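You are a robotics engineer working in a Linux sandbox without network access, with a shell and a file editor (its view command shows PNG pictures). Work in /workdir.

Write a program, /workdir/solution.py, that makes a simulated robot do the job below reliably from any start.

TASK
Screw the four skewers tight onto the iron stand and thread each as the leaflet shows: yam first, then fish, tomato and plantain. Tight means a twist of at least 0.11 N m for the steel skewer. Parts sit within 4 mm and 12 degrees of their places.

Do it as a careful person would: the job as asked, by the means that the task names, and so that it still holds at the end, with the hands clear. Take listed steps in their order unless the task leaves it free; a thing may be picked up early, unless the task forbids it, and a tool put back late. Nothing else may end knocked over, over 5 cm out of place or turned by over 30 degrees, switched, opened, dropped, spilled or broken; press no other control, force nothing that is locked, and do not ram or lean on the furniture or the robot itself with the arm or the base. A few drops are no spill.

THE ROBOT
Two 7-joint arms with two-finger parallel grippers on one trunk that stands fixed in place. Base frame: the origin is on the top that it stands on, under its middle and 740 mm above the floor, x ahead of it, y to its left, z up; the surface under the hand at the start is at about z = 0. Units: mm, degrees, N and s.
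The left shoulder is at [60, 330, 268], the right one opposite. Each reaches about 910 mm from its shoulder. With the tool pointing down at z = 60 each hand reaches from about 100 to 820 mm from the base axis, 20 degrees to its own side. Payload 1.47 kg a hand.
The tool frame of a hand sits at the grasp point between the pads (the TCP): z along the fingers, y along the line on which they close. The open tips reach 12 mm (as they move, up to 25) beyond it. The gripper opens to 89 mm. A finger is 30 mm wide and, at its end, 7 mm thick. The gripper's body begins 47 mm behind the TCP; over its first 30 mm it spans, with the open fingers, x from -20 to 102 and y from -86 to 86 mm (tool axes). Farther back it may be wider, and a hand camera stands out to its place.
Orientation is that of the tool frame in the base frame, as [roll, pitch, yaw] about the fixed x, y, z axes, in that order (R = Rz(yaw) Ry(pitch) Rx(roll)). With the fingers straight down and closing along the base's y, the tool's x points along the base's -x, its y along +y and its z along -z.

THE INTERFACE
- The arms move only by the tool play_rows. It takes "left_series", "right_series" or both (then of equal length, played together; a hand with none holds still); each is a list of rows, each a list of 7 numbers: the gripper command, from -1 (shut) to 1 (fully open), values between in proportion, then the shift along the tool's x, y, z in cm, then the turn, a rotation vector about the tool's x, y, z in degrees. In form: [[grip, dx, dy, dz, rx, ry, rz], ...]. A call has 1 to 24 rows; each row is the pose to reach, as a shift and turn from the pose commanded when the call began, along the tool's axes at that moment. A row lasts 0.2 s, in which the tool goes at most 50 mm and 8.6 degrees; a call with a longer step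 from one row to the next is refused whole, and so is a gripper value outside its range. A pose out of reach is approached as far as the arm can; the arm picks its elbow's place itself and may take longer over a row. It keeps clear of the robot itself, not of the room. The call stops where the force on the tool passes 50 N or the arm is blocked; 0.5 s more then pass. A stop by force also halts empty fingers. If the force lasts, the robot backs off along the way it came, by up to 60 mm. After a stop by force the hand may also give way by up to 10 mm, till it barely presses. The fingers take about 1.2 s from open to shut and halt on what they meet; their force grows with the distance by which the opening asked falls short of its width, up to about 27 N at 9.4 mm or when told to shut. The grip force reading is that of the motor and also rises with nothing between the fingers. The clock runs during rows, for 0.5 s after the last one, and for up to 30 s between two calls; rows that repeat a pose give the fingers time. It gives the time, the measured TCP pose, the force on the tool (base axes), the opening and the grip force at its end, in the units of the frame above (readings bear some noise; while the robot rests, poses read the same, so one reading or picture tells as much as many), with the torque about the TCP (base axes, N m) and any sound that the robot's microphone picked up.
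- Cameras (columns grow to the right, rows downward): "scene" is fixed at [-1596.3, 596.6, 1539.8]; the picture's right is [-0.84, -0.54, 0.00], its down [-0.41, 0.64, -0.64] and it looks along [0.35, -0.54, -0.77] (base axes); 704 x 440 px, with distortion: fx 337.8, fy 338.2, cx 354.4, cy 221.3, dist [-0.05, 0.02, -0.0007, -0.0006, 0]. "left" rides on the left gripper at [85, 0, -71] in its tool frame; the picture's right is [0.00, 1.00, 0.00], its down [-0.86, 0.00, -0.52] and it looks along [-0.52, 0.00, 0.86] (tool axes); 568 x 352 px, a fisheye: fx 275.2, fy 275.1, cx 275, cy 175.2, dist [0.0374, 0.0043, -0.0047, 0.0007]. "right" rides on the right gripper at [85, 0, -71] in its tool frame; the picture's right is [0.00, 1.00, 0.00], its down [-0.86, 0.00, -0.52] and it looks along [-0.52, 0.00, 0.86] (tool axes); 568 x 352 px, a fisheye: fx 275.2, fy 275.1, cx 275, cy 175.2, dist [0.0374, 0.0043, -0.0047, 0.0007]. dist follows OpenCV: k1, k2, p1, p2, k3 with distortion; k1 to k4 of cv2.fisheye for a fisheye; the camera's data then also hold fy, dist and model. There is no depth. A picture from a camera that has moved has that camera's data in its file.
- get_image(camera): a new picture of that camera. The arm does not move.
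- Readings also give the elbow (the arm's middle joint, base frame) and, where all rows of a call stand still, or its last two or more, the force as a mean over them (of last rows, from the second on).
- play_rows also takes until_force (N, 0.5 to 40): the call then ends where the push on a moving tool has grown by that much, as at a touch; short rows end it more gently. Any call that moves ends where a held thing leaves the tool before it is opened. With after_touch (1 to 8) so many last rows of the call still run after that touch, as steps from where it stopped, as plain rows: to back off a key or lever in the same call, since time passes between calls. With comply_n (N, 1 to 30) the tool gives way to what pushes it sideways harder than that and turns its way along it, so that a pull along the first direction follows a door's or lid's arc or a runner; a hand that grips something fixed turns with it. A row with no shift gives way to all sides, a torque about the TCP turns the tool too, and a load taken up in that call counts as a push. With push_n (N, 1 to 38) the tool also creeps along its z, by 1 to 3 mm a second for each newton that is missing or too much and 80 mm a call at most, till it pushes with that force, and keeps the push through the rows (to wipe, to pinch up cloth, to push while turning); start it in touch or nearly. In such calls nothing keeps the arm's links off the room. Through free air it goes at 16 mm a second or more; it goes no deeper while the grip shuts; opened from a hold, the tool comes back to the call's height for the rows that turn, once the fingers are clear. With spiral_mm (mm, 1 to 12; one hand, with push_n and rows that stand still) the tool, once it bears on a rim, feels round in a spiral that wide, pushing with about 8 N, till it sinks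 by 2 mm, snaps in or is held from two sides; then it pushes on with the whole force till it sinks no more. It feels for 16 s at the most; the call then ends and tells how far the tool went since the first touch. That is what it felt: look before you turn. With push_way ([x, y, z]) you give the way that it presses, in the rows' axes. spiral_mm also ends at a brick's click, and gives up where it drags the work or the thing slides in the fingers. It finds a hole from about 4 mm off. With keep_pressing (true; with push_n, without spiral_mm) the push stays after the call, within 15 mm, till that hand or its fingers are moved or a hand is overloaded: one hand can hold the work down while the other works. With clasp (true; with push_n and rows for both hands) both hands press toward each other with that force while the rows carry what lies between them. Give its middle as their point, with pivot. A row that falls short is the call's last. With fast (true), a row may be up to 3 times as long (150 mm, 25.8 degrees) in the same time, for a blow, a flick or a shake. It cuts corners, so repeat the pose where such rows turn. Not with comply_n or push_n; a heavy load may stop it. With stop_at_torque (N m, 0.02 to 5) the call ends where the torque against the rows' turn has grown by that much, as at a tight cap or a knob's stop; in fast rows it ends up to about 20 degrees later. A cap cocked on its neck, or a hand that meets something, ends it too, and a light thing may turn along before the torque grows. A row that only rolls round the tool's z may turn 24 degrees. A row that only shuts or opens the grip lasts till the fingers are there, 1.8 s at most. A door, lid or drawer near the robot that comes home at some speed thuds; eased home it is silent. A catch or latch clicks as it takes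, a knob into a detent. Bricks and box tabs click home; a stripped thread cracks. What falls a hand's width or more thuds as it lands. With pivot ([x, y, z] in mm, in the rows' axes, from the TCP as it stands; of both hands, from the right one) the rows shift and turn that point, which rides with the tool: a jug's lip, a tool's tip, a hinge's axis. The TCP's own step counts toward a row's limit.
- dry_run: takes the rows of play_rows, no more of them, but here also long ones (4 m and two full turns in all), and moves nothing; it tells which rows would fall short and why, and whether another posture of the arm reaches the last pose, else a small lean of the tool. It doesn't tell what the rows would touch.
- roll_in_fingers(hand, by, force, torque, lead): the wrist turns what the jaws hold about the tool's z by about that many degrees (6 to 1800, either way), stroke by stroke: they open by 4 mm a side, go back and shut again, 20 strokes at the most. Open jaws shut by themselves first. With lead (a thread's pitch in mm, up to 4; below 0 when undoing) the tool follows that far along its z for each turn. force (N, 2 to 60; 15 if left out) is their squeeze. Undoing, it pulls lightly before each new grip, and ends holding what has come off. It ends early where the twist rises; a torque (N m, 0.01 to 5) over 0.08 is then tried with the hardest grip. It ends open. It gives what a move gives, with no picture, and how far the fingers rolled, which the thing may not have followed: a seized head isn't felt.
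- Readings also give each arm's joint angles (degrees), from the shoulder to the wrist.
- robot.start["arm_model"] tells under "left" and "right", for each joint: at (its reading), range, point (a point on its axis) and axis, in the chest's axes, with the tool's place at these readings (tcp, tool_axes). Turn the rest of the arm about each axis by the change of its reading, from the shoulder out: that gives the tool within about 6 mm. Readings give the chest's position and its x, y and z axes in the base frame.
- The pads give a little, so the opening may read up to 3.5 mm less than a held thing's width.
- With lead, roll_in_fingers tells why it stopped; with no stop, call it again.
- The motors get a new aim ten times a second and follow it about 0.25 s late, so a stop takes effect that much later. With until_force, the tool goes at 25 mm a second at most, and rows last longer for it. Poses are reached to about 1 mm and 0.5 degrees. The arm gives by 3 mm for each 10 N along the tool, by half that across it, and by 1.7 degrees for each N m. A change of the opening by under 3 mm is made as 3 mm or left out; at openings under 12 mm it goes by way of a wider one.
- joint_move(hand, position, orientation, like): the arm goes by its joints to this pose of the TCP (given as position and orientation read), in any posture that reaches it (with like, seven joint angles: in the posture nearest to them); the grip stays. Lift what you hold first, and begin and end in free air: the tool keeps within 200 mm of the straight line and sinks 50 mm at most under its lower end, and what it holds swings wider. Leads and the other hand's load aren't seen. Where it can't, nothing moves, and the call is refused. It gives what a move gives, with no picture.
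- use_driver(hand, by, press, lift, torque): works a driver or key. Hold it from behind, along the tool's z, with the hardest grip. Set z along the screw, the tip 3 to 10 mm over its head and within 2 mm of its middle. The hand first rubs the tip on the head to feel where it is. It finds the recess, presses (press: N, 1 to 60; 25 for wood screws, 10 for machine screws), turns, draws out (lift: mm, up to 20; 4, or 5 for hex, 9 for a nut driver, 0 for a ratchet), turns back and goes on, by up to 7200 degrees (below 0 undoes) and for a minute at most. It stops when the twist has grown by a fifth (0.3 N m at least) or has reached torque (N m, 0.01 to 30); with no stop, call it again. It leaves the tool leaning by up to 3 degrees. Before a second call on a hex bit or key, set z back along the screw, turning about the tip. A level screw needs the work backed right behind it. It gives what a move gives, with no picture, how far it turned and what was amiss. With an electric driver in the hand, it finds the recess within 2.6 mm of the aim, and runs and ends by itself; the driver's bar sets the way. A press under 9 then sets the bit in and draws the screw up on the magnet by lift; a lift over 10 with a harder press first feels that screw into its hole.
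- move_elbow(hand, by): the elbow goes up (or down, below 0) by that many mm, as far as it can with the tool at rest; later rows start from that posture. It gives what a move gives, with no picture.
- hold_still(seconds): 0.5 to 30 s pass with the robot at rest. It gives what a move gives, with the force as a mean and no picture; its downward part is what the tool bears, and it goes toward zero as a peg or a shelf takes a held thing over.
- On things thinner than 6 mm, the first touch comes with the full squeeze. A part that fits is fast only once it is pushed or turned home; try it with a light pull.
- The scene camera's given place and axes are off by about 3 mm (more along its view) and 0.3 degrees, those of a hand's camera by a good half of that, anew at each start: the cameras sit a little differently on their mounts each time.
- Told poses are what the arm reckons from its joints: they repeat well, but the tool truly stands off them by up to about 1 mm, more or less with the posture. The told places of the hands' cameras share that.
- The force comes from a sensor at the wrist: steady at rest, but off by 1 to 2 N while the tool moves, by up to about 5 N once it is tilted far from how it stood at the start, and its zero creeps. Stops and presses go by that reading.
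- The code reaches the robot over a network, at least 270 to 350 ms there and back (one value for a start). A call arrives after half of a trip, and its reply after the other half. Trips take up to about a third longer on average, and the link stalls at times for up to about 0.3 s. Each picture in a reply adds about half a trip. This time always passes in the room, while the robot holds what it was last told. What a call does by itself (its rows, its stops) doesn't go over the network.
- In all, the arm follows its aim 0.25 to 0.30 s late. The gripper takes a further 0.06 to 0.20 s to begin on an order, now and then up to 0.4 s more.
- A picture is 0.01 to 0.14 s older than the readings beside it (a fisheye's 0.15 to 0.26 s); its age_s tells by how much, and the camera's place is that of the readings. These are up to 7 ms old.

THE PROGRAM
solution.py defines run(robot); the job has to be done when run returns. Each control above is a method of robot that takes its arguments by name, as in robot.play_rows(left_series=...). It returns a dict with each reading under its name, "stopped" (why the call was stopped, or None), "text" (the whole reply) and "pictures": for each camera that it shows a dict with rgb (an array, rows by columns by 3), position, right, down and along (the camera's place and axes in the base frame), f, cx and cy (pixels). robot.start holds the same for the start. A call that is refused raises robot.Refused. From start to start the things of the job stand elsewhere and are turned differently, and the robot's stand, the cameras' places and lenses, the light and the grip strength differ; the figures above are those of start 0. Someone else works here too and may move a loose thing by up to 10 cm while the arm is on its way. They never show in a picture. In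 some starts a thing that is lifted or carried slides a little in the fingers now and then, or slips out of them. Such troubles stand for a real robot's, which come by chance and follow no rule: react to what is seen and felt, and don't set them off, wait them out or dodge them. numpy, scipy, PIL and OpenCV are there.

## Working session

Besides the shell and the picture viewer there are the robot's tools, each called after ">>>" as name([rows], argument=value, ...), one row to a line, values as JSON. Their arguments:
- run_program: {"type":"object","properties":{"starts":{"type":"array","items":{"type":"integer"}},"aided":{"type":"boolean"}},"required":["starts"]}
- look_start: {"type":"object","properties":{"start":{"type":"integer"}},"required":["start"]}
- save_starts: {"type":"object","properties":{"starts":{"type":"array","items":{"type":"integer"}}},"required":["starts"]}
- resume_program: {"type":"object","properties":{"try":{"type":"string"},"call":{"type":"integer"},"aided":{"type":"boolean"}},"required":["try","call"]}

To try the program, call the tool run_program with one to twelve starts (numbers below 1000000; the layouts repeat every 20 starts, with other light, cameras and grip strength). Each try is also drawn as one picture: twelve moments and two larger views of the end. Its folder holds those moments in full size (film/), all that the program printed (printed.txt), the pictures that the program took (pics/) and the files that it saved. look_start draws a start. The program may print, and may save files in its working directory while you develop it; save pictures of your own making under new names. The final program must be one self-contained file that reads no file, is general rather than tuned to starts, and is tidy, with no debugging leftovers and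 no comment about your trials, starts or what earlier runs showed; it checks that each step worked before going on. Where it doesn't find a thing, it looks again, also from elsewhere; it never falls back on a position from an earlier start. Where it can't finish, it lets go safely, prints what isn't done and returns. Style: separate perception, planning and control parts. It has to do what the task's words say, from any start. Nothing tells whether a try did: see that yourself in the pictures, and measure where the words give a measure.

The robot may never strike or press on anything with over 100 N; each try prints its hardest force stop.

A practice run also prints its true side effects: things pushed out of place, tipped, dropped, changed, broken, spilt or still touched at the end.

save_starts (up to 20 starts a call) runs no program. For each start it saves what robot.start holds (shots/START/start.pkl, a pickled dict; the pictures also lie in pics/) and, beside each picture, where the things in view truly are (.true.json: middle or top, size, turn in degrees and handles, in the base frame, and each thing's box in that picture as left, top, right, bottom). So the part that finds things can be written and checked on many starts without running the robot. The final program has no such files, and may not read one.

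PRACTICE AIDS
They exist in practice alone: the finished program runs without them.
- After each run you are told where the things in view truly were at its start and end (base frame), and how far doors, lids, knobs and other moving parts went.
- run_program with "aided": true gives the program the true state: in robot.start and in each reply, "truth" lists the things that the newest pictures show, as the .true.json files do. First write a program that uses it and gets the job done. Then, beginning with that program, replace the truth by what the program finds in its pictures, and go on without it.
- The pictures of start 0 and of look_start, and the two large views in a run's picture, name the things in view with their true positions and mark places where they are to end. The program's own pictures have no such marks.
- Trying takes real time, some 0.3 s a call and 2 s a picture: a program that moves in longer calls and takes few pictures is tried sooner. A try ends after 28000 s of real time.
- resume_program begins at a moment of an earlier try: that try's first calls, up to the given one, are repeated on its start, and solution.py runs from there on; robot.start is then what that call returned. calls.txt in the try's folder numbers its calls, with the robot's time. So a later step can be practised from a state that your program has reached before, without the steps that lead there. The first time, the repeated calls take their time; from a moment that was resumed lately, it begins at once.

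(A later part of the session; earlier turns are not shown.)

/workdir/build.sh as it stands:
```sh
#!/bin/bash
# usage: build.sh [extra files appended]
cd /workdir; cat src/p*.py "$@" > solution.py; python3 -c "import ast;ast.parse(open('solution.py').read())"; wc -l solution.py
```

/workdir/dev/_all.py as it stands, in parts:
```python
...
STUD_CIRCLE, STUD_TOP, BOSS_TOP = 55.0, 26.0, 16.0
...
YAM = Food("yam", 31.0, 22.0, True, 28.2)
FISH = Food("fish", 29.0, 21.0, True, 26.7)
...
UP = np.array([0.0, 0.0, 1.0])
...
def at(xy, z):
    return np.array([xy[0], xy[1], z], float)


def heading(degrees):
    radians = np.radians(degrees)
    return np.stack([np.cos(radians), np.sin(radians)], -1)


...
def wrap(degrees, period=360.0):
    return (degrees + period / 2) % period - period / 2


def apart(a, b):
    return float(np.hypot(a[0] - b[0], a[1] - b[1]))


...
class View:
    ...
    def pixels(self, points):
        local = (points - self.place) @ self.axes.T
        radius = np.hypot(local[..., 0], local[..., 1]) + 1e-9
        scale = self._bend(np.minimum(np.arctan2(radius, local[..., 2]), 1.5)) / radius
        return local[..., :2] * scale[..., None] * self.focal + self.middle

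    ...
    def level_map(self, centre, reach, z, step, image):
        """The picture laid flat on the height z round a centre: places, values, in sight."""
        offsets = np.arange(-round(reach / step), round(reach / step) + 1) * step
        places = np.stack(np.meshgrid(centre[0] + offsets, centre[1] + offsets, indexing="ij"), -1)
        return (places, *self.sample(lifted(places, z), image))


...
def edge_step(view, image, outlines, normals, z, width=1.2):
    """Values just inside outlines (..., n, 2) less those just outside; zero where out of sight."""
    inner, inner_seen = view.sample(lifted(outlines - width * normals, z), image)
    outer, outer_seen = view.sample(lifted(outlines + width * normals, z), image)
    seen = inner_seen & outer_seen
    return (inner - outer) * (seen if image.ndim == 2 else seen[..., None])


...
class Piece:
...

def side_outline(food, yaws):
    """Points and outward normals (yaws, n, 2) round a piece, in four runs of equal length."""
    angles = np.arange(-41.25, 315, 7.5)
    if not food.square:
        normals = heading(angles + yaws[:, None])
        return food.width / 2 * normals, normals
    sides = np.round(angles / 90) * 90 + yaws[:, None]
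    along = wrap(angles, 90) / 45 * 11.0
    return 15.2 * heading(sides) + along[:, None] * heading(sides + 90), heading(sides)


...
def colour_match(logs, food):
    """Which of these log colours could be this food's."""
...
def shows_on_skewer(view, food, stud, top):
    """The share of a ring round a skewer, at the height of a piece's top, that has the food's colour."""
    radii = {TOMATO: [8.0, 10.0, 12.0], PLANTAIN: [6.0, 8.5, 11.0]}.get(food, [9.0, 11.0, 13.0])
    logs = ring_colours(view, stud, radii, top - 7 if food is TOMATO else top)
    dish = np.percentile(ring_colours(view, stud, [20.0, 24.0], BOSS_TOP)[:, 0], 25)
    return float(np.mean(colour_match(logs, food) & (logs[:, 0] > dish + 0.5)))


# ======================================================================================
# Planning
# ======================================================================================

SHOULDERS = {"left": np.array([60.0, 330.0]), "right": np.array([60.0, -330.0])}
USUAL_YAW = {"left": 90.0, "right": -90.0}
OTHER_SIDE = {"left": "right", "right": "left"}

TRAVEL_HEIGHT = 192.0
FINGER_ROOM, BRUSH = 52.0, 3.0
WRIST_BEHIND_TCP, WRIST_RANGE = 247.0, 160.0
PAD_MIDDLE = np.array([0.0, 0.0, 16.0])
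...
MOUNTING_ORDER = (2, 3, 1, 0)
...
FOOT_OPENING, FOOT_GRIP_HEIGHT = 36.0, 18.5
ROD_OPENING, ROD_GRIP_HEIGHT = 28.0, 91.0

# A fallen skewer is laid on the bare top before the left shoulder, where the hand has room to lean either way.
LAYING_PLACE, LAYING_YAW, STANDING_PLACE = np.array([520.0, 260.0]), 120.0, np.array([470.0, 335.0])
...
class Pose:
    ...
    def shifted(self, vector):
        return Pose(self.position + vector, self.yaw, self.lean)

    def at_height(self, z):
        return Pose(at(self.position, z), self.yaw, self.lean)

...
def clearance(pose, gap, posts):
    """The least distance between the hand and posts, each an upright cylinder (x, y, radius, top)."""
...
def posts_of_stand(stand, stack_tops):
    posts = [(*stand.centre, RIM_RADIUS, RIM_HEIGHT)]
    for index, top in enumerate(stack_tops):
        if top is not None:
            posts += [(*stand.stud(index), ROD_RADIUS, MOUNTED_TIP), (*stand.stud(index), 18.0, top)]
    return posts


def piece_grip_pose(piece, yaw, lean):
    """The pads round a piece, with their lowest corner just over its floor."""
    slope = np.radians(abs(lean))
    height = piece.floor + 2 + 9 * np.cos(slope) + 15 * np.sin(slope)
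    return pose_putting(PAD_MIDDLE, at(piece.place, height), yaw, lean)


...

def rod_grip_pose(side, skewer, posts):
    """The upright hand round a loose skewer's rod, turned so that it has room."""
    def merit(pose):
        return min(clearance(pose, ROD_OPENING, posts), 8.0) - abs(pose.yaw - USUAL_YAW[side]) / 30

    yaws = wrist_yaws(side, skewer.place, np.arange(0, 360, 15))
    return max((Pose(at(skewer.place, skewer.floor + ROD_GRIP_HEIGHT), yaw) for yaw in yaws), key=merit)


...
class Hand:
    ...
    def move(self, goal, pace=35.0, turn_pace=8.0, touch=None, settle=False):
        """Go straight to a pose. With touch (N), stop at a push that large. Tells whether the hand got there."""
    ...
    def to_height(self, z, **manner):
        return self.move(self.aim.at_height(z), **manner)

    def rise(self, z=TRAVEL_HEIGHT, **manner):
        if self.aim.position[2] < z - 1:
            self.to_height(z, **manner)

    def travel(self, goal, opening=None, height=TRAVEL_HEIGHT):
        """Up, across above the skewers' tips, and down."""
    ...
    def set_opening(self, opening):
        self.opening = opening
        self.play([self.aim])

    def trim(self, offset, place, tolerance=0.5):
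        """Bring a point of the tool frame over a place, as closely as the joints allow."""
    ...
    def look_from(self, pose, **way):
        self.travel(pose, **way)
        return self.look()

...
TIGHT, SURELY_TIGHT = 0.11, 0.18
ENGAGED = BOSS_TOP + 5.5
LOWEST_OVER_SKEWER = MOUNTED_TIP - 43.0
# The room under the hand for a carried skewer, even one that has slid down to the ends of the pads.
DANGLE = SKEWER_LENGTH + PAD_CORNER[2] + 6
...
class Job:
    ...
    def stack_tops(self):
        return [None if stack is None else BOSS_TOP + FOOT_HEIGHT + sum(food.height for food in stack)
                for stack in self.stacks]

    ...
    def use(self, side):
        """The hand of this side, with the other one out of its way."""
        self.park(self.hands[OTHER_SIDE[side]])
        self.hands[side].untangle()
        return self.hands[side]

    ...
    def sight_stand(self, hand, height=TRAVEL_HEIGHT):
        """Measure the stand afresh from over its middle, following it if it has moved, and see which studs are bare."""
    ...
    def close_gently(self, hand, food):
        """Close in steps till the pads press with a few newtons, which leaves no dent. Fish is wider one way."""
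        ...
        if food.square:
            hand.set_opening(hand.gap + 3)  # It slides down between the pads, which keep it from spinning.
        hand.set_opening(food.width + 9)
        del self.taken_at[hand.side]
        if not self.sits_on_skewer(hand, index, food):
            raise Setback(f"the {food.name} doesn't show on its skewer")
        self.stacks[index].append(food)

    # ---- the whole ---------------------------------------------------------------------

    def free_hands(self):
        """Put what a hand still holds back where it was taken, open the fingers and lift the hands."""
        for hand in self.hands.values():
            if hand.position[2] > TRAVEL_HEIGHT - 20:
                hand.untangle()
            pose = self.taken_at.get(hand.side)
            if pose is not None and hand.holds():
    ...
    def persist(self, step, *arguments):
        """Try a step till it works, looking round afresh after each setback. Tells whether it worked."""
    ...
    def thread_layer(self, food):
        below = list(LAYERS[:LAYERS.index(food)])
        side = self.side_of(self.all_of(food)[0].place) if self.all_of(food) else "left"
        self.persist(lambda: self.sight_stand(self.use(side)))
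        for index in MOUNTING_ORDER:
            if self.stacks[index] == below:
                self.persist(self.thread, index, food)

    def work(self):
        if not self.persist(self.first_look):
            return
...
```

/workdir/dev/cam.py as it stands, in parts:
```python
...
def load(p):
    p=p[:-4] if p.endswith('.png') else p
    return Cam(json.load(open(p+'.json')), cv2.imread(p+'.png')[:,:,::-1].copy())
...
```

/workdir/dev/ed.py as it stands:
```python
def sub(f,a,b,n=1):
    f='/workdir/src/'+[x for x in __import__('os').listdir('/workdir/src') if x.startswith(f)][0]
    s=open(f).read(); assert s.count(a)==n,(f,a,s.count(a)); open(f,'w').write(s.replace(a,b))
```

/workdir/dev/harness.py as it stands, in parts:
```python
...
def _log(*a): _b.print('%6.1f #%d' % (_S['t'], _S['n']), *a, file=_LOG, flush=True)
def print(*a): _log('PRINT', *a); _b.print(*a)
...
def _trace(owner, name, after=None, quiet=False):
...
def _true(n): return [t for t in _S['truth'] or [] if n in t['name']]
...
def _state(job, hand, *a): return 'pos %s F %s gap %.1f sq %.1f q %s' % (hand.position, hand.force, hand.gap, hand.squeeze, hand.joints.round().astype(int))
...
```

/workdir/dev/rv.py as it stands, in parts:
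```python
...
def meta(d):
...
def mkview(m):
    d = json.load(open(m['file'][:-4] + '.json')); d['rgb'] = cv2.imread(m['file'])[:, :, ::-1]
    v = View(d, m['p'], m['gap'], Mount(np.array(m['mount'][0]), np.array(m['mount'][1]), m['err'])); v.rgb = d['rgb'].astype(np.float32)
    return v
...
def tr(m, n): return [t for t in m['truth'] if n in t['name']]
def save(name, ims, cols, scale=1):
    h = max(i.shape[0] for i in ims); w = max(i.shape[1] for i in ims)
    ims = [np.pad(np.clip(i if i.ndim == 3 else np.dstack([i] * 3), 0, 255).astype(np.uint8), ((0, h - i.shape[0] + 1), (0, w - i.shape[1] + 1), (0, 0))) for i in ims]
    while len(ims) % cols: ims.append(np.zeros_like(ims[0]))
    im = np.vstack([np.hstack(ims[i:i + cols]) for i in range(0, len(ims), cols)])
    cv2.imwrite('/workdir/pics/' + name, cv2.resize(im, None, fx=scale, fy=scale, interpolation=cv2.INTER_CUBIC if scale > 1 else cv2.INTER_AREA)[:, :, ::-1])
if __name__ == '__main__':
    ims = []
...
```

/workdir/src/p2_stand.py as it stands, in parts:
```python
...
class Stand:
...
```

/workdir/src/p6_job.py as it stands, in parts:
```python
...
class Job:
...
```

```bash
cd /workdir; cat src/p1_view.py; grep -h -A8 '"fish chunk"' shots/0/pics/*right*.true.json | head -30 | tr -d ' \n'; ls runs | awk -F_ '{print $1}' | uniq -c | tr '\n' ' '
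```

```text
# ======================================================================================
# Perception
# ======================================================================================


def camera_axes(picture):
    return Rotation.from_matrix(np.array([picture[key] for key in ("right", "down", "along")], float)).as_matrix()


@dataclass
class Mount:
    """Where a camera rides on its hand: told place and axes in the tool frame, and their error (shift, turn)."""
    place: np.ndarray
    axes: np.ndarray
    error: np.ndarray = field(default_factory=lambda: np.zeros(6))


class View:
    """One picture of a hand's fisheye camera, tied to the pose and the opening of the hand at rest."""

    def __init__(self, picture, tcp, gap, mount):
        rgb = np.asarray(picture["rgb"], np.float32)
        self.grey = rgb.mean(2)
        self.logs = np.log(cv2.GaussianBlur(rgb, (0, 0), 0.7) + 6)
        self.red = np.ascontiguousarray(self.logs[..., 0])
        self.focal = np.array([picture["f"], picture["fy"]], float)
        self.middle = np.array([picture["cx"], picture["cy"]], float)
        self.lens = np.array(picture["dist"], float)
        self.tcp, self.mount = np.array(tcp, float), mount
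        self.tool_axes = camera_axes(picture).T @ mount.axes
        self.correct(mount.error)
        self.clear = self._clear_of_hand(gap)

    def correct(self, error):
        self.place = self.from_tool(self.mount.place + error[:3])
        self.axes = Rotation.from_rotvec(error[3:], degrees=True).as_matrix() @ self.mount.axes @ self.tool_axes.T

    def _bend(self, angle):
        return angle * (1 + angle ** 2 * np.polyval(self.lens[::-1], angle ** 2))

    def pixels(self, points):
        local = (points - self.place) @ self.axes.T
        radius = np.hypot(local[..., 0], local[..., 1]) + 1e-9
        scale = self._bend(np.minimum(np.arctan2(radius, local[..., 2]), 1.5)) / radius
        return local[..., :2] * scale[..., None] * self.focal + self.middle

    def rays(self, pixels):
        flat = (pixels - self.middle) / self.focal
        bent = np.hypot(flat[..., 0], flat[..., 1]) + 1e-9
        angle = bent
        for _ in range(8):
            angle = angle - (self._bend(angle) - bent) / 1.05
        return np.concatenate([flat * (np.sin(angle) / bent)[..., None], np.cos(angle)[..., None]], -1) @ self.axes

    def on_level(self, pixels, z):
        """Where the rays of these pixels cross the height z."""
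        rays = self.rays(pixels)
        return self.place[:2] + rays[..., :2] * ((z - self.place[2]) / rays[..., 2])[..., None]

    def from_tool(self, points):
        return self.tcp + points @ self.tool_axes.T

    def to_tool(self, points):
        return (points - self.tcp) @ self.tool_axes

    def _clear_of_hand(self, gap):
        clear = np.ones(self.grey.shape, np.uint8)
        for low, high in hand_boxes(gap)[:5]:
            grid = np.stack(np.meshgrid(*np.linspace(low, high, 5).T), -1).reshape(-1, 3)
            outline = cv2.convexHull(self.pixels(self.from_tool(grid)).astype(np.int32))
            cv2.fillConvexPoly(clear, outline, 0)
        rows, columns = np.indices(clear.shape)
        clear[np.hypot(columns - self.middle[0], rows - self.middle[1]) > 1.05 * self.focal[0]] = 0
        return cv2.erode(clear, np.ones((5, 5), np.uint8), borderValue=0).astype(np.float32)

    def sample(self, points, image):
        """The picture's values at these points, and whether each is in sight."""
        pixels = self.pixels(points).astype(np.float32)
        shape = pixels.shape[:-1]
        pixels = pixels.reshape(-1, shape[-1], 2)
        values = cv2.remap(image, pixels, None, cv2.INTER_LINEAR, borderMode=cv2.BORDER_REPLICATE)
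        seen = cv2.remap(self.clear, pixels, None, cv2.INTER_NEAREST) > 0.5
        return values.reshape(shape + image.shape[2:]), seen.reshape(shape)

    def level_map(self, centre, reach, z, step, image):
        """The picture laid flat on the height z round a centre: places, values, in sight."""
        offsets = np.arange(-round(reach / step), round(reach / step) + 1) * step
        places = np.stack(np.meshgrid(centre[0] + offsets, centre[1] + offsets, indexing="ij"), -1)
        return (places, *self.sample(lifted(places, z), image))


def peak_offset(values, index):
    """The sub-sample shift of a peak, from the parabola through it and its neighbours."""
    if not 0 < index < len(values) - 1:
        return 0.0
    before, top, after = values[index - 1:index + 2]
    return float(np.clip(0.5 * (after - before) / max(2 * top - before - after, 1e-9), -0.5, 0.5))


def ring_votes(view, image, near, reach, z, radii, soft, step):
    """For each place on a level, how much of a ring round it is lighter at the first radius than at the second."""
    places, values, seen = view.level_map(near, reach + max(radii), z, step, image)
    directions = heading(np.arange(0, 360, 15 if max(radii) < 30 else 6))
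    votes = np.zeros(seen.shape)
    for direction in directions:
        first, second = (tuple(-np.round(direction * radius / step).astype(int)) for radius in radii)
        contrast = np.roll(values, first, (0, 1)) - np.roll(values, second, (0, 1))
        votes += np.clip(contrast / soft, -1, 1) * (np.roll(seen, first, (0, 1)) & np.roll(seen, second, (0, 1)))
    votes[np.abs(places - near[:2]).max(-1) > reach] = -len(directions)
    return places, votes / len(directions)


def peaks(places, votes, least, window):
    """The places of the local maxima of at least this many votes, the best first."""
    votes = ndimage.gaussian_filter(votes, 0.6)
    top = (votes >= least) & (votes == ndimage.maximum_filter(votes, window))
    return places[top][np.argsort(-votes[top])]


def edge_step(view, image, outlines, normals, z, width=1.2):
    """Values just inside outlines (..., n, 2) less those just outside; zero where out of sight."""
    inner, inner_seen = view.sample(lifted(outlines - width * normals, z), image)
    outer, outer_seen = view.sample(lifted(outlines + width * normals, z), image)
    seen = inner_seen & outer_seen
    return (inner - outer) * (seen if image.ndim == 2 else seen[..., None])


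def climb(score, start, steps):
    """The best place, and its score, of a function that takes many places (n, d) at once; by ever finer grids."""
    best, steps = np.array(start, float), np.array(steps, float)
    grid = np.stack(np.meshgrid(*[np.arange(-3, 4)] * len(best)), -1).reshape(-1, len(best))
    for scale in (1.0, 0.33, 0.11):
        trials = best + grid * steps * scale
        scores = score(trials)
        best = trials[np.argmax(scores)]
    return best, float(scores.max())


def fit_disc(view, image, near, z, radius, soft):
    """The centre of a disc that is lighter than its surround, and how much of its outline shows (0 to 1)."""
    normals = heading(np.arange(0, 360, 7.5))

    def score(centres):
        return np.tanh(edge_step(view, image, centres[:, None] + radius * normals, normals, z) / soft).mean(1)

    return climb(score, near[:2], [0.9, 0.9])


{"time_s":0.0,"things":[{"name":"ironskewerstand","centre":[247.0,-154.0,13.0],"size":[184.0,181.0,26.0],"yaw":-84.0,"tilt":0,"foot_top_z":[0.0,26.0],"box":[162,-76,323,69]},{"name":"yamchunk","centre":[209.0,202.0,15.0],"size":[31.0,31.0,22.0],"yaw":-90.0,"tilt":0,"foot_top_z":[4.0,26.0],"box":[473,-21,510,16]},{"name":"fishchunk","centre":[198.0,-312.0,15.0],"size":[32.0,29.0,21.0],"yaw":-90.0,"tilt":0,"foot_top_z":[4.0,25.0],"box":[106,-44,145,-11]},{"name":"cherrytomato","centre":[198.0,-378.0,17.0],"size":[30.0,30.0,25.0],"yaw":-90.0,"tilt":0,"foot_top_z":[4.0,29.0],"box":[70,-32,100,-2]},{"name":"plantainchunk","centre":[273.0,202.0,14.0],"size":[33.0,33.0,20.0],"yaw":-90.0,"tilt":0,"foot_top_z":[4.0,24.0],"box":[471,24,501,54]},{"name":"yamchunk","centre":[209.0,144.0,15.0],"size":[31.0,31.0,22.0],"yaw":-90.0,"tilt":0,"foot_top_z":[4.0,26.0],"box":[443,-29,481,7]},{"name":"fishchunk","centre":[256.0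,-312.0,15.0],"size":[32.0,29.0,21.0],"yaw":-90.0,"tilt":0,"foot_top_z":[4.0,25.0],"box":[112,-1,145,28]},{"name":"cherrytomato","centre":[256.0,-378.0,17.0],"size":[30.0,30.0,25.0],"yaw":-90.0,"tilt":0,"foot_top_z":[4.0,29.0],"box":[76,8,103,35]},{"name":"plantainchunk","centre":[273.0,144.0,14.0],"size":[33.0,33.0,20.0],"yaw":-90.0,"tilt":0,"foot_top_z":[4.0,24.0],"box":[441,17,473,47]},{"name":"yamchunk","centre":[209.0,86.0,15.0],"size":[31.0,31.0,22.0],"yaw":-90.0,"tilt":0,"foot_top_z":[4.0,26.0],"box":[408,-37,447,-3]},{"name":"fishchunk","centre":[314.0,-312.0,15.0],"size":[32.0,29.0,21.0],"yaw":-90.0,"tilt":0,"foot_top_z":[4.0,25.0],"box":[119,41,148,67]},{"name":"cherrytomato","centre":[314.0,-378.0,17.0],"size":[30.0,30.0,25.0],"yaw":-90.0,"tilt":0,"foot_top_z":[4.0,29.0],"box":[83,49,107,73]},{"name":"plantainchunk","centre":[273.0,86.0,14.0],"size":[33.0,33.0,20.0],"yaw":-90.0,"tilt":0,"foot_top_z":[4.0,24.0],"box":[407,10,439,40]},{"name":"yamchunk","centre":[209.0,28.0,15.0],"size":[31.0,31.0,22.0],"yaw":-90.0,"tilt":0,"foot_top_z":[4.0,26.0],"box":[370,-44,406,-12]},{"name":"fishchunk","centre":[372.0,-312.0,15.0],"size":[32.0,29.0,21.0],"yaw":-90.0,"tilt":0,"foot_top_z":[4.0,25.0],"box":[125,81,154,106]},{"name":"cherrytomato","centre":[372.0,-378.0,17.0],"size":[30.0,30.0,25.0],"yaw":-90.0,"tilt":0,"foot_top_z":[4.0,29.0],"box":[91,87,113,109]}]}      1 002       1 003       1 004       1 005       1 006       1 007       1 008       1 009       1 010       1 011       1 012       2 013      12 014      10 015       2 017       2 018      10 019       1 020      12 021       1 022       1 023       1 024      10 025       1 026       5 027       1 028       2 029       1 030       1 031       2 032       1 033       1 034       2 035      12 036       1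 037       1 038       6 039       2 040       1 041       1 042       1 043       1 044       1 045 
```

```bash
cd /workdir/dev; cat > t31.py <<'EOF'
from rv import *
import re,pickle
S=[]
for d in sorted(sum((glob.glob('/workdir/runs/'+p) for p in sys.argv[1:]),[])):
    try: M=meta(d)
    except Exception: continue
    for l in open(d+'/log.txt'):
        m=re.search(r'#(\d+) shows_on_skewer \((yam|fish), \[(.*?)\], (\S+)\)',l)
        if not m: continue
        k=[x for x in M if x['n']==int(m.group(1))]
        if not k: continue
        stud=np.array(m.group(3).split(),float); t=[t for t in tr(k[0],m.group(2)) if apart(t['centre'],stud)<5]; st=tr(k[0],'stand')
        if t and st: S.append((k[0],m.group(2),stud,float(m.group(4)),t[0]['yaw'],st[0]['yaw']))
pickle.dump(S,open('sq.pkl','wb')); print(len(S))
ims=[]
for s in sorted(S,key=lambda s:-abs(wrap(s[4]-s[5],90)))[:24]:
    v=mkview(s[0]); c=v.pixels(at(s[2],s[3]-8)).astype(int); ims.append(v.rgb[c[1]-45:c[1]+45,c[0]-45:c[0]+45]); print(s[1],wrap(s[4]-s[5],90),end='; ')
save('a.png',ims,6,2.2)
EOF
python3 t31.py '021_*' '025_*' '032_*' '036_*' '039_*'
```

```text
324
fish 16.0; fish 14.0; fish -12.0; fish 11.0; yam 11.0; fish 11.0; fish 11.0; yam 10.0; fish -10.0; fish -9.0; yam 9.0; yam 9.0; yam 9.0; yam 9.0; yam 8.0; yam 8.0; yam 8.0; yam 8.0; fish 8.0; yam 8.0; yam 8.0; yam 8.0; yam 8.0; yam 8.0; 
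```

View /workdir/pics/a.png

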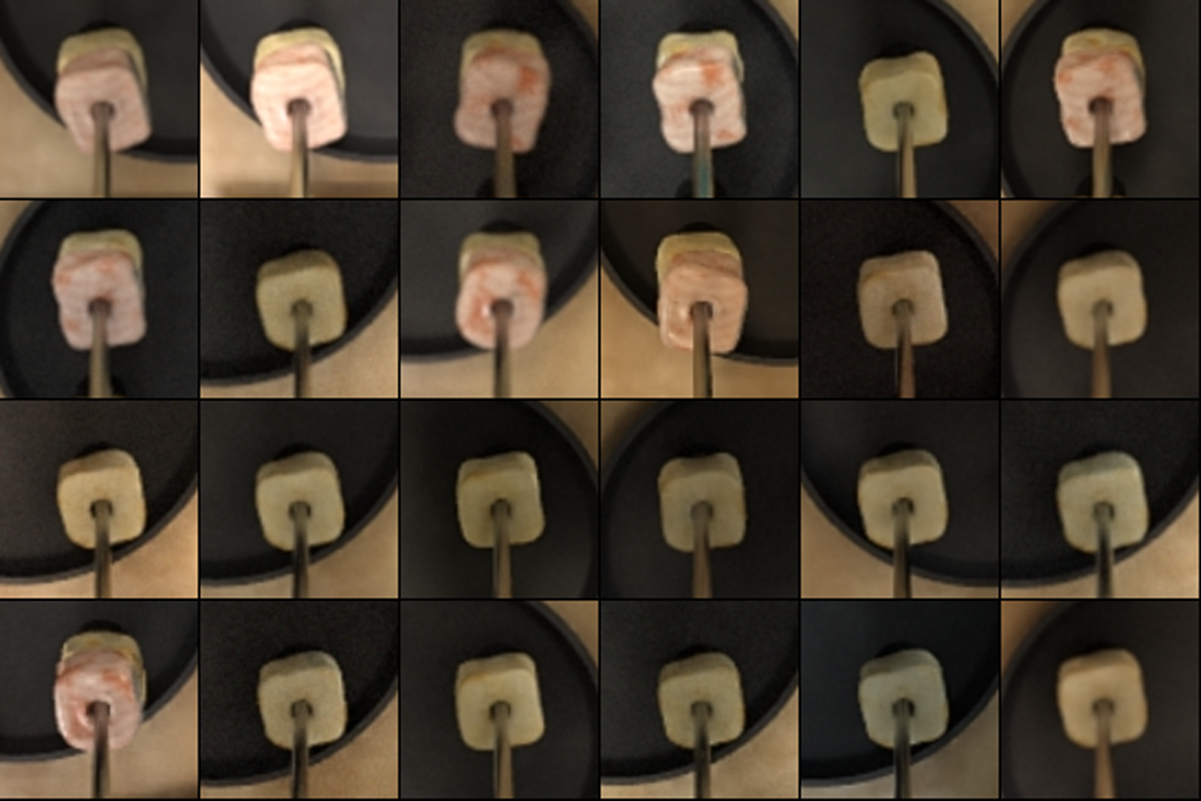

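```bash
cd /workdir/dev; cat > t32.py <<'EOF'
from rv import *
import pickle
S=pickle.load(open('sq.pkl','rb')); V=[mkview(s[0]) for s in S]
def est(view, food, stud, top, dz=4.0, half=10.0, soft=0.5, sm=1.0, w=1.5, img='red', bottom=False):
    yaws=np.arange(-45,45,1.5)
    angles = np.arange(-41.25, 315, 7.5)
    sides = np.round(angles / 90) * 90 + yaws[:, None]
    along = wrap(angles, 90) / 45 * half
    points=15.2 * heading(sides) + along[:, None] * heading(sides + 90); normals=heading(sides)
    facing = np.sum(normals * (view.place[:2] - stud - points), -1) / (view.place[2] - top)
    z=np.where(facing>0.2, top-food.height+dz, top-dz) if bottom else top-dz+0*facing
    steps=np.stack([edge_step(view, view.red, stud+points+slack*normals, normals, z, w) for slack in np.arange(-3,3.1,0.5)])
    st=np.tanh(steps/soft)*(True if bottom else facing<0.2)
    sc=st.reshape(len(steps),len(yaws),4,-1).mean(3).max(0).mean(1)
    sc=ndimage.gaussian_filter1d(sc,sm,mode='wrap')
    return yaws[np.argmax(sc)]
def tensor(view, food, stud, top, dz=4.0, r0=11, r1=23, p=1.0, cone=45, sg=1.0):
    places, values, seen = view.level_map(stud, 26, top-dz, 0.5, view.red)
    gx=ndimage.gaussian_filter(values,sg*2,order=(1,0)); gy=ndimage.gaussian_filter(values,sg*2,order=(0,1))
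    d=places-stud; r=np.linalg.norm(d,axis=-1); g=np.hypot(gx,gy); n=-(gx+1j*gy)/(g+1e-9); u=(d[...,0]+1j*d[...,1])/(r+1e-9)
    c=view.place[:2]-stud; c=(c[0]+1j*c[1])/np.linalg.norm(c)
    w=seen*(r>r0)*(r<r1)*((n*u.conj()).real>0.6)*((u*c.conjugate()).real<np.cos(np.radians(cone)))*g**p
    return np.degrees(np.angle((w*n**4).sum()))/4
def ev(f,**k):
    out=''
    for nm,food in(('yam',YAM),('fish',FISH)):
        e=np.array([wrap(f(v,food,s[2],s[3],**k)-s[4],90) for s,v in zip(S,V) if s[1]==nm]); out+=' %s n%d mean %.1f sd %.1f p95 %.1f max %.1f'%(nm,len(e),e.mean(),e.std(),np.percentile(abs(e),95),abs(e).max())
    print(f.__name__,k,out)
if __name__=='__main__':
    for k in [{},dict(bottom=True),dict(soft=2),dict(soft=2,sm=3),dict(soft=2,half=12),dict(soft=2,half=12,sm=3),dict(soft=2,half=12,sm=3,bottom=True),dict(soft=2,half=14,sm=3)]: ev(est,**k)
    for k in [{},dict(p=2),dict(cone=0),dict(cone=70),dict(cone=90),dict(p=2,cone=70),dict(p=2,cone=0),dict(p=2,cone=90),dict(p=2,sg=2,cone=70)]: ev(tensor,**k)
EOF
python3 t32.py
```

```text
est {}  yam n162 mean 0.7 sd 1.9 p95 4.0 max 5.5 fish n162 mean -1.0 sd 4.2 p95 8.5 max 14.5
est {'bottom': True}  yam n162 mean 1.0 sd 1.7 p95 4.0 max 5.5 fish n162 mean -2.4 sd 6.1 p95 13.0 max 16.0
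est {'soft': 2}  yam n162 mean 0.5 sd 1.5 p95 3.0 max 5.0 fish n162 mean -1.4 sd 3.0 p95 6.0 max 10.0
est {'soft': 2, 'sm': 3}  yam n162 mean 0.4 sd 1.4 p95 3.0 max 4.0 fish n162 mean -1.1 sd 2.8 p95 6.0 max 10.0
est {'soft': 2, 'half': 12}  yam n162 mean 0.4 sd 1.4 p95 3.0 max 4.0 fish n162 mean -1.0 sd 2.5 p95 5.5 max 8.5
est {'soft': 2, 'half': 12, 'sm': 3}  yam n162 mean 0.3 sd 1.4 p95 3.0 max 4.0 fish n162 mean -0.8 sd 2.5 p95 5.0 max 8.5
est {'soft': 2, 'half': 12, 'sm': 3, 'bottom': True}  yam n162 mean 0.8 sd 1.7 p95 4.0 max 5.0 fish n162 mean -1.3 sd 2.6 p95 6.0 max 10.0
est {'soft': 2, 'half': 14, 'sm': 3}  yam n162 mean 0.1 sd 1.3 p95 2.5 max 4.0 fish n162 mean -0.6 sd 2.3 p95 5.0 max 8.5
tensor {}  yam n162 mean -1.7 sd 1.7 p95 5.1 max 6.6 fish n162 mean -0.1 sd 3.0 p95 6.2 max 9.9
tensor {'p': 2}  yam n162 mean -1.5 sd 1.9 p95 5.3 max 6.7 fish n162 mean -0.1 sd 3.8 p95 7.5 max 11.4
tensor {'cone': 0}  yam n162 mean -0.1 sd 1.3 p95 2.7 max 5.1 fish n162 mean 0.1 sd 3.1 p95 6.2 max 9.7
tensor {'cone': 70}  yam n162 mean -1.7 sd 1.8 p95 4.9 max 5.8 fish n162 mean 0.4 sd 4.2 p95 8.3 max 10.6
tensor {'cone': 90}  yam n162 mean -1.9 sd 2.2 p95 5.6 max 7.9 fish n162 mean 3.4 sd 10.8 p95 23.2 max 34.0
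tensor {'p': 2, 'cone': 70}  yam n162 mean -1.7 sd 2.0 p95 5.5 max 6.5 fish n162 mean 0.8 sd 5.6 p95 12.0 max 13.4
tensor {'p': 2, 'cone': 0}  yam n162 mean -0.1 sd 1.4 p95 2.8 max 5.5 fish n162 mean 0.1 sd 3.8 p95 7.6 max 11.3
tensor {'p': 2, 'cone': 90}  yam n162 mean -1.9 sd 2.6 p95 6.9 max 8.1 fish n162 mean 4.2 sd 14.1 p95 30.0 max 43.1
tensor {'p': 2, 'sg': 2, 'cone': 70}  yam n162 mean -1.6 sd 2.3 p95 6.3 max 8.0 fish n162 mean 0.7 sd 9.0 p95 15.8 max 23.1
```

```bash
cd /workdir; cp -r src dev/src_before_square; cat > /tmp/e.py <<'EOF'
from ed import sub
sub('p3', '''def side_outline(food, yaws):''', '''def side_outline(food, yaws, half_side=11.0):''')
sub('p3', '''    along = wrap(angles, 90) / 45 * 11.0''', '''    along = wrap(angles, 90) / 45 * half_side''')
sub('p3', '''    return float(np.mean(colour_match(logs, food) & (logs[:, 0] > dish + 0.5)))
''', '''    return float(np.mean(colour_match(logs, food) & (logs[:, 0] > dish + 0.5)))


def turn_on_skewer(view, food, stud, top):
    """The turn of a square piece on a skewer, from those edges of its top that stand against the dark dish."""
    yaws = np.arange(-45.0, 45.0, 1.5)
    points, normals = side_outline(food, yaws, 14.0)
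    against_dish = np.sum(normals * (view.place[:2] - stud - points), -1) < 0.2 * (view.place[2] - top)
    steps = np.stack([edge_step(view, view.red, stud + points + slack * normals, normals, top - 4, 1.5)
                      for slack in np.arange(-3.0, 3.5, 0.5)])
    scores = (np.tanh(steps / 2) * against_dish).reshape(len(steps), len(yaws), 4, -1).mean(3).max(0).mean(1)
    return float(yaws[np.argmax(ndimage.gaussian_filter1d(scores, 3.0, mode="wrap"))])
''')
sub('p4', '''def rod_grip_pose(''', '''def squaring_pose(piece, opening, posts):
    """The left hand round a threaded piece, leaning past the rod's tip and away from the other skewers."""
    poses = [piece_grip_pose(piece, USUAL_YAW["left"] + wrap(piece.yaw, 90), lean) for lean in SQUARING_LEANS]
    return max((pose for pose in poses if clearance(pose, opening, posts) > 1.0),
               key=lambda pose: clearance(pose, opening, posts), default=None)


def rod_grip_pose(''')
sub('p4', '''ROD_OPENING, ROD_GRIP_HEIGHT = 28.0, 91.0
''', '''ROD_OPENING, ROD_GRIP_HEIGHT = 28.0, 91.0
SQUARING_LEANS = (-25.0, 45.0)
''')
sub('p6', '''ENGAGED = BOSS_TOP + 5.5
''', '''ENGAGED = BOSS_TOP + 5.5
ASKEW = 7.5
''')
sub('p6', '''    # ---- the whole ---''', '''    def is_askew(self, hand, index):
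        """Whether the topmost piece on a skewer has spun out of square with the stand."""
        stand = self.stands[hand.side]
        view = hand.look_from(Pose(at(stand.stud(index), TRAVEL_HEIGHT), USUAL_YAW[hand.side]))
        yaw = turn_on_skewer(view, self.stacks[index][-1], stand.stud(index), self.stack_tops()[index])
        return abs(wrap(yaw - stand.yaw, 90)) > ASKEW

    def square_up(self, hand, index):
        """Close the pads gently on the topmost piece on a skewer, which turns it square with the stand."""
        stand, tops, food = self.stands[hand.side], self.stack_tops(), self.stacks[index][-1]
        piece = Piece(food, stand.stud(index), stand.yaw, 0.0, 0.0, tops[index] - food.height + 1)
        tops[index], opening = 0.0, food.width + 14
        pose = squaring_pose(piece, opening, posts_of_stand(stand, tops))
        if pose is None:
            return
        hand.travel(pose.at_height(TRAVEL_HEIGHT), opening=opening)
        try:
            if hand.move(pose.shifted(26.0 * UP), pace=5, touch=4.0):
                hand.trim(PAD_MIDDLE, piece.place, 0.7)
                if hand.to_height(pose.position[2], pace=5, touch=3.0):
                    self.close_gently(hand, food)
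        finally:
            hand.set_opening(opening)
            hand.rise()
            hand.move(Pose(at(piece.place, TRAVEL_HEIGHT), USUAL_YAW[hand.side]))

    def square_layer(self, food):
        hand = self.use("left")
        self.sight_stand(hand)
        for index in MOUNTING_ORDER:
            for _ in range(2):
                if not (self.stacks[index] and self.stacks[index][-1] is food and self.is_askew(hand, index)):
                    break
                self.square_up(hand, index)

    # ---- the whole ---''')
sub('p6', '''                self.persist(self.thread, index, food)
''', '''                self.persist(self.thread, index, food)
        if food.square:
            self.persist(self.square_layer, food)
''')
EOF
cd dev; PYTHONPATH=. python3 /tmp/e.py; cat > t33.py <<'EOF'
from rv import *
for yaw in (-13,0,9):
  st=Stand(np.array([300.,-180.]),yaw)
  for food,top in((YAM,54),(FISH,75)):
    for i in range(4):
        tops=[top]*4; p=Piece(food,st.stud(i),yaw,0,0,top-food.height+1); tops[i]=0
        print(yaw,food.name,i,st.stud(i)-st.centre,[round(clearance(piece_grip_pose(p,90+yaw,l),food.width+14,posts_of_stand(st,tops)),1) for l in(-20,-25,-30,35,40,45)])
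EOF
python3 t33.py; cat ../src/p2_stand.py | head -30
```

```text
-13 yam 0 [46.64 29.15] [0.2, 0.0, 0.0, 4.2, 8.9, 12.1]
-13 yam 1 [-29.15  46.64] [0.2, 0.0, 0.0, 4.2, 8.9, 12.1]
-13 yam 2 [-46.64 -29.15] [1.2, 3.3, 3.8, 0.0, 0.0, 0.5]
-13 yam 3 [ 29.15 -46.64] [1.2, 3.3, 3.8, 0.0, 0.0, 0.5]
-13 fish 0 [46.64 29.15] [0.2, 0.2, 0.1, 6.5, 9.3, 12.4]
-13 fish 1 [-29.15  46.64] [0.2, 0.2, 0.1, 6.5, 9.3, 12.4]
-13 fish 2 [-46.64 -29.15] [1.2, 4.0, 4.4, 0.3, 0.0, 0.5]
-13 fish 3 [ 29.15 -46.64] [1.2, 4.0, 4.4, 0.3, 0.0, 0.5]
0 yam 0 [38.89 38.89] [0.2, 0.0, 0.0, 4.2, 8.9, 12.1]
0 yam 1 [-38.89  38.89] [0.2, 0.0, 0.0, 4.2, 8.9, 12.1]
0 yam 2 [-38.89 -38.89] [1.2, 3.3, 3.8, 0.0, 0.0, 0.5]
0 yam 3 [ 38.89 -38.89] [1.2, 3.3, 3.8, 0.0, 0.0, 0.5]
0 fish 0 [38.89 38.89] [0.2, 0.2, 0.1, 6.5, 9.3, 12.4]
0 fish 1 [-38.89  38.89] [0.2, 0.2, 0.1, 6.5, 9.3, 12.4]
0 fish 2 [-38.89 -38.89] [1.2, 4.0, 4.4, 0.3, 0.0, 0.5]
0 fish 3 [ 38.89 -38.89] [1.2, 4.0, 4.4, 0.3, 0.0, 0.5]
9 yam 0 [32.33 44.5 ] [0.2, 0.0, 0.0, 4.2, 8.9, 12.1]
9 yam 1 [-44.5   32.33] [0.2, 0.0, 0.0, 4.2, 8.9, 12.1]
9 yam 2 [-32.33 -44.5 ] [1.2, 3.3, 3.8, 0.0, 0.0, 0.5]
9 yam 3 [ 44.5  -32.33] [1.2, 3.3, 3.8, 0.0, 0.0, 0.5]
9 fish 0 [32.33 44.5 ] [0.2, 0.2, 0.1, 6.5, 9.3, 12.4]
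9 fish 1 [-44.5   32.33] [0.2, 0.2, 0.1, 6.5, 9.3, 12.4]
9 fish 2 [-32.33 -44.5 ] [1.2, 4.0, 4.4, 0.3, 0.0, 0.5]
9 fish 3 [ 44.5  -32.33] [1.2, 4.0, 4.4, 0.3, 0.0, 0.5]
# ---- the stand -----------------------------------------------------------------------


@dataclass
class Stand:
    centre: np.ndarray
    yaw: float

    def stud(self, index):
        return self.centre + STUD_CIRCLE * heading(self.yaw + 45 + 90 * index)


def rim_pixels(view, centre):
    """Pixels of the rim's upper outer edge, wherever it borders on the lighter top."""
    directions = heading(np.arange(0, 360, 3.0))
    radii = RIM_RADIUS + np.arange(-9, 9.01, 0.25)
    grey, seen = view.sample(lifted(centre + directions[:, None] * radii[:, None], RIM_HEIGHT), view.grey)
    slope = ndimage.gaussian_filter1d(grey, 3, axis=1, order=1, mode="nearest")
    wall_hidden = directions @ (view.place[:2] - centre) < RIM_RADIUS
    edge = []
    for direction, profile, rise, usable in zip(directions, grey, slope, seen.all(1) & wall_hidden):
        index = 12 + int(np.argmax(rise[12:-12]))
        if usable and profile[index + 10:].mean() > 1.6 * profile[:index - 9].mean() + 6:
            edge.append(centre + direction * (radii[index] + 0.25 * peak_offset(rise, index)))
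    return view.pixels(lifted(np.reshape(edge, (-1, 2)), RIM_HEIGHT))


def rim_misfit(view, pixels, centre):
    return np.linalg.norm(view.on_level(pixels, RIM_HEIGHT) - centre, axis=1) - RIM_RADIUS
```

```bash
cd /workdir; sed -i 's/SQUARING_LEANS = (-25.0, 45.0)/SQUARING_LEANS = (-27.0, 45.0)/; s/clearance(pose, opening, posts) > 1.0)/clearance(pose, opening, posts) > 2.0)/' src/p4_plan.py; sed -i 's/tops\[index\], opening = 0.0, food.width + 14/tops[index], opening = 0.0, food.width + 12/' src/p6_job.py
cat >> dev/harness.py <<'EOF'
def _spun(job, hand, index, *a):
    st = _true('stand'); stud = job.stands[hand.side].stud(index)
    return 'true ' + ' '.join('%s %.0f/%s' % (t['name'][:4], wrap(t['yaw'] - st[0]['yaw'], 90), t['centre'][2]) for t in _S['truth'] or [] if st and t['name'][:4] in ('yam ', 'fish') and apart(t['centre'], stud) < 6)
_trace(Job, 'is_askew', _spun); _trace(globals(), 'turn_on_skewer'); _trace(Job, 'square_up', _state)
_cg = Job.close_gently
def _cg2(job, hand, food):
    f0 = hand.force; _cg(job, hand, food)
    if 'square_up' in _S['ctx']: _log('squeezed lean', hand.aim.lean, 'dF', hand.force - f0, _state(job, hand))
Job.close_gently = _cg2
EOF
cat > dev/x10.py <<'EOF'


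# practice: square every square piece, after spinning it on purpose
_seen = set(); _ia = Job.is_askew
def _ia2(job, hand, index):
    r = _ia(job, hand, index); key = index, len(job.stacks[index])
    if key in _seen: return r
    _seen.add(key); return True
Job.is_askew = _ia2
_ty = threading_yaw; _off = [14, -20, 30, -12, -15, 25, -35, 12]
def threading_yaw(side, stand, index, grip_yaw):
    _off.append(_off.pop(0)); return _ty(side, stand, index, grip_yaw) + _off[-1]
_tl = Job.thread_layer
Job.thread_layer = lambda job, food: _tl(job, food) if food.square else None
EOF
./build.sh dev/harness.py dev/x10.py
```

```text
1779 solution.py
```

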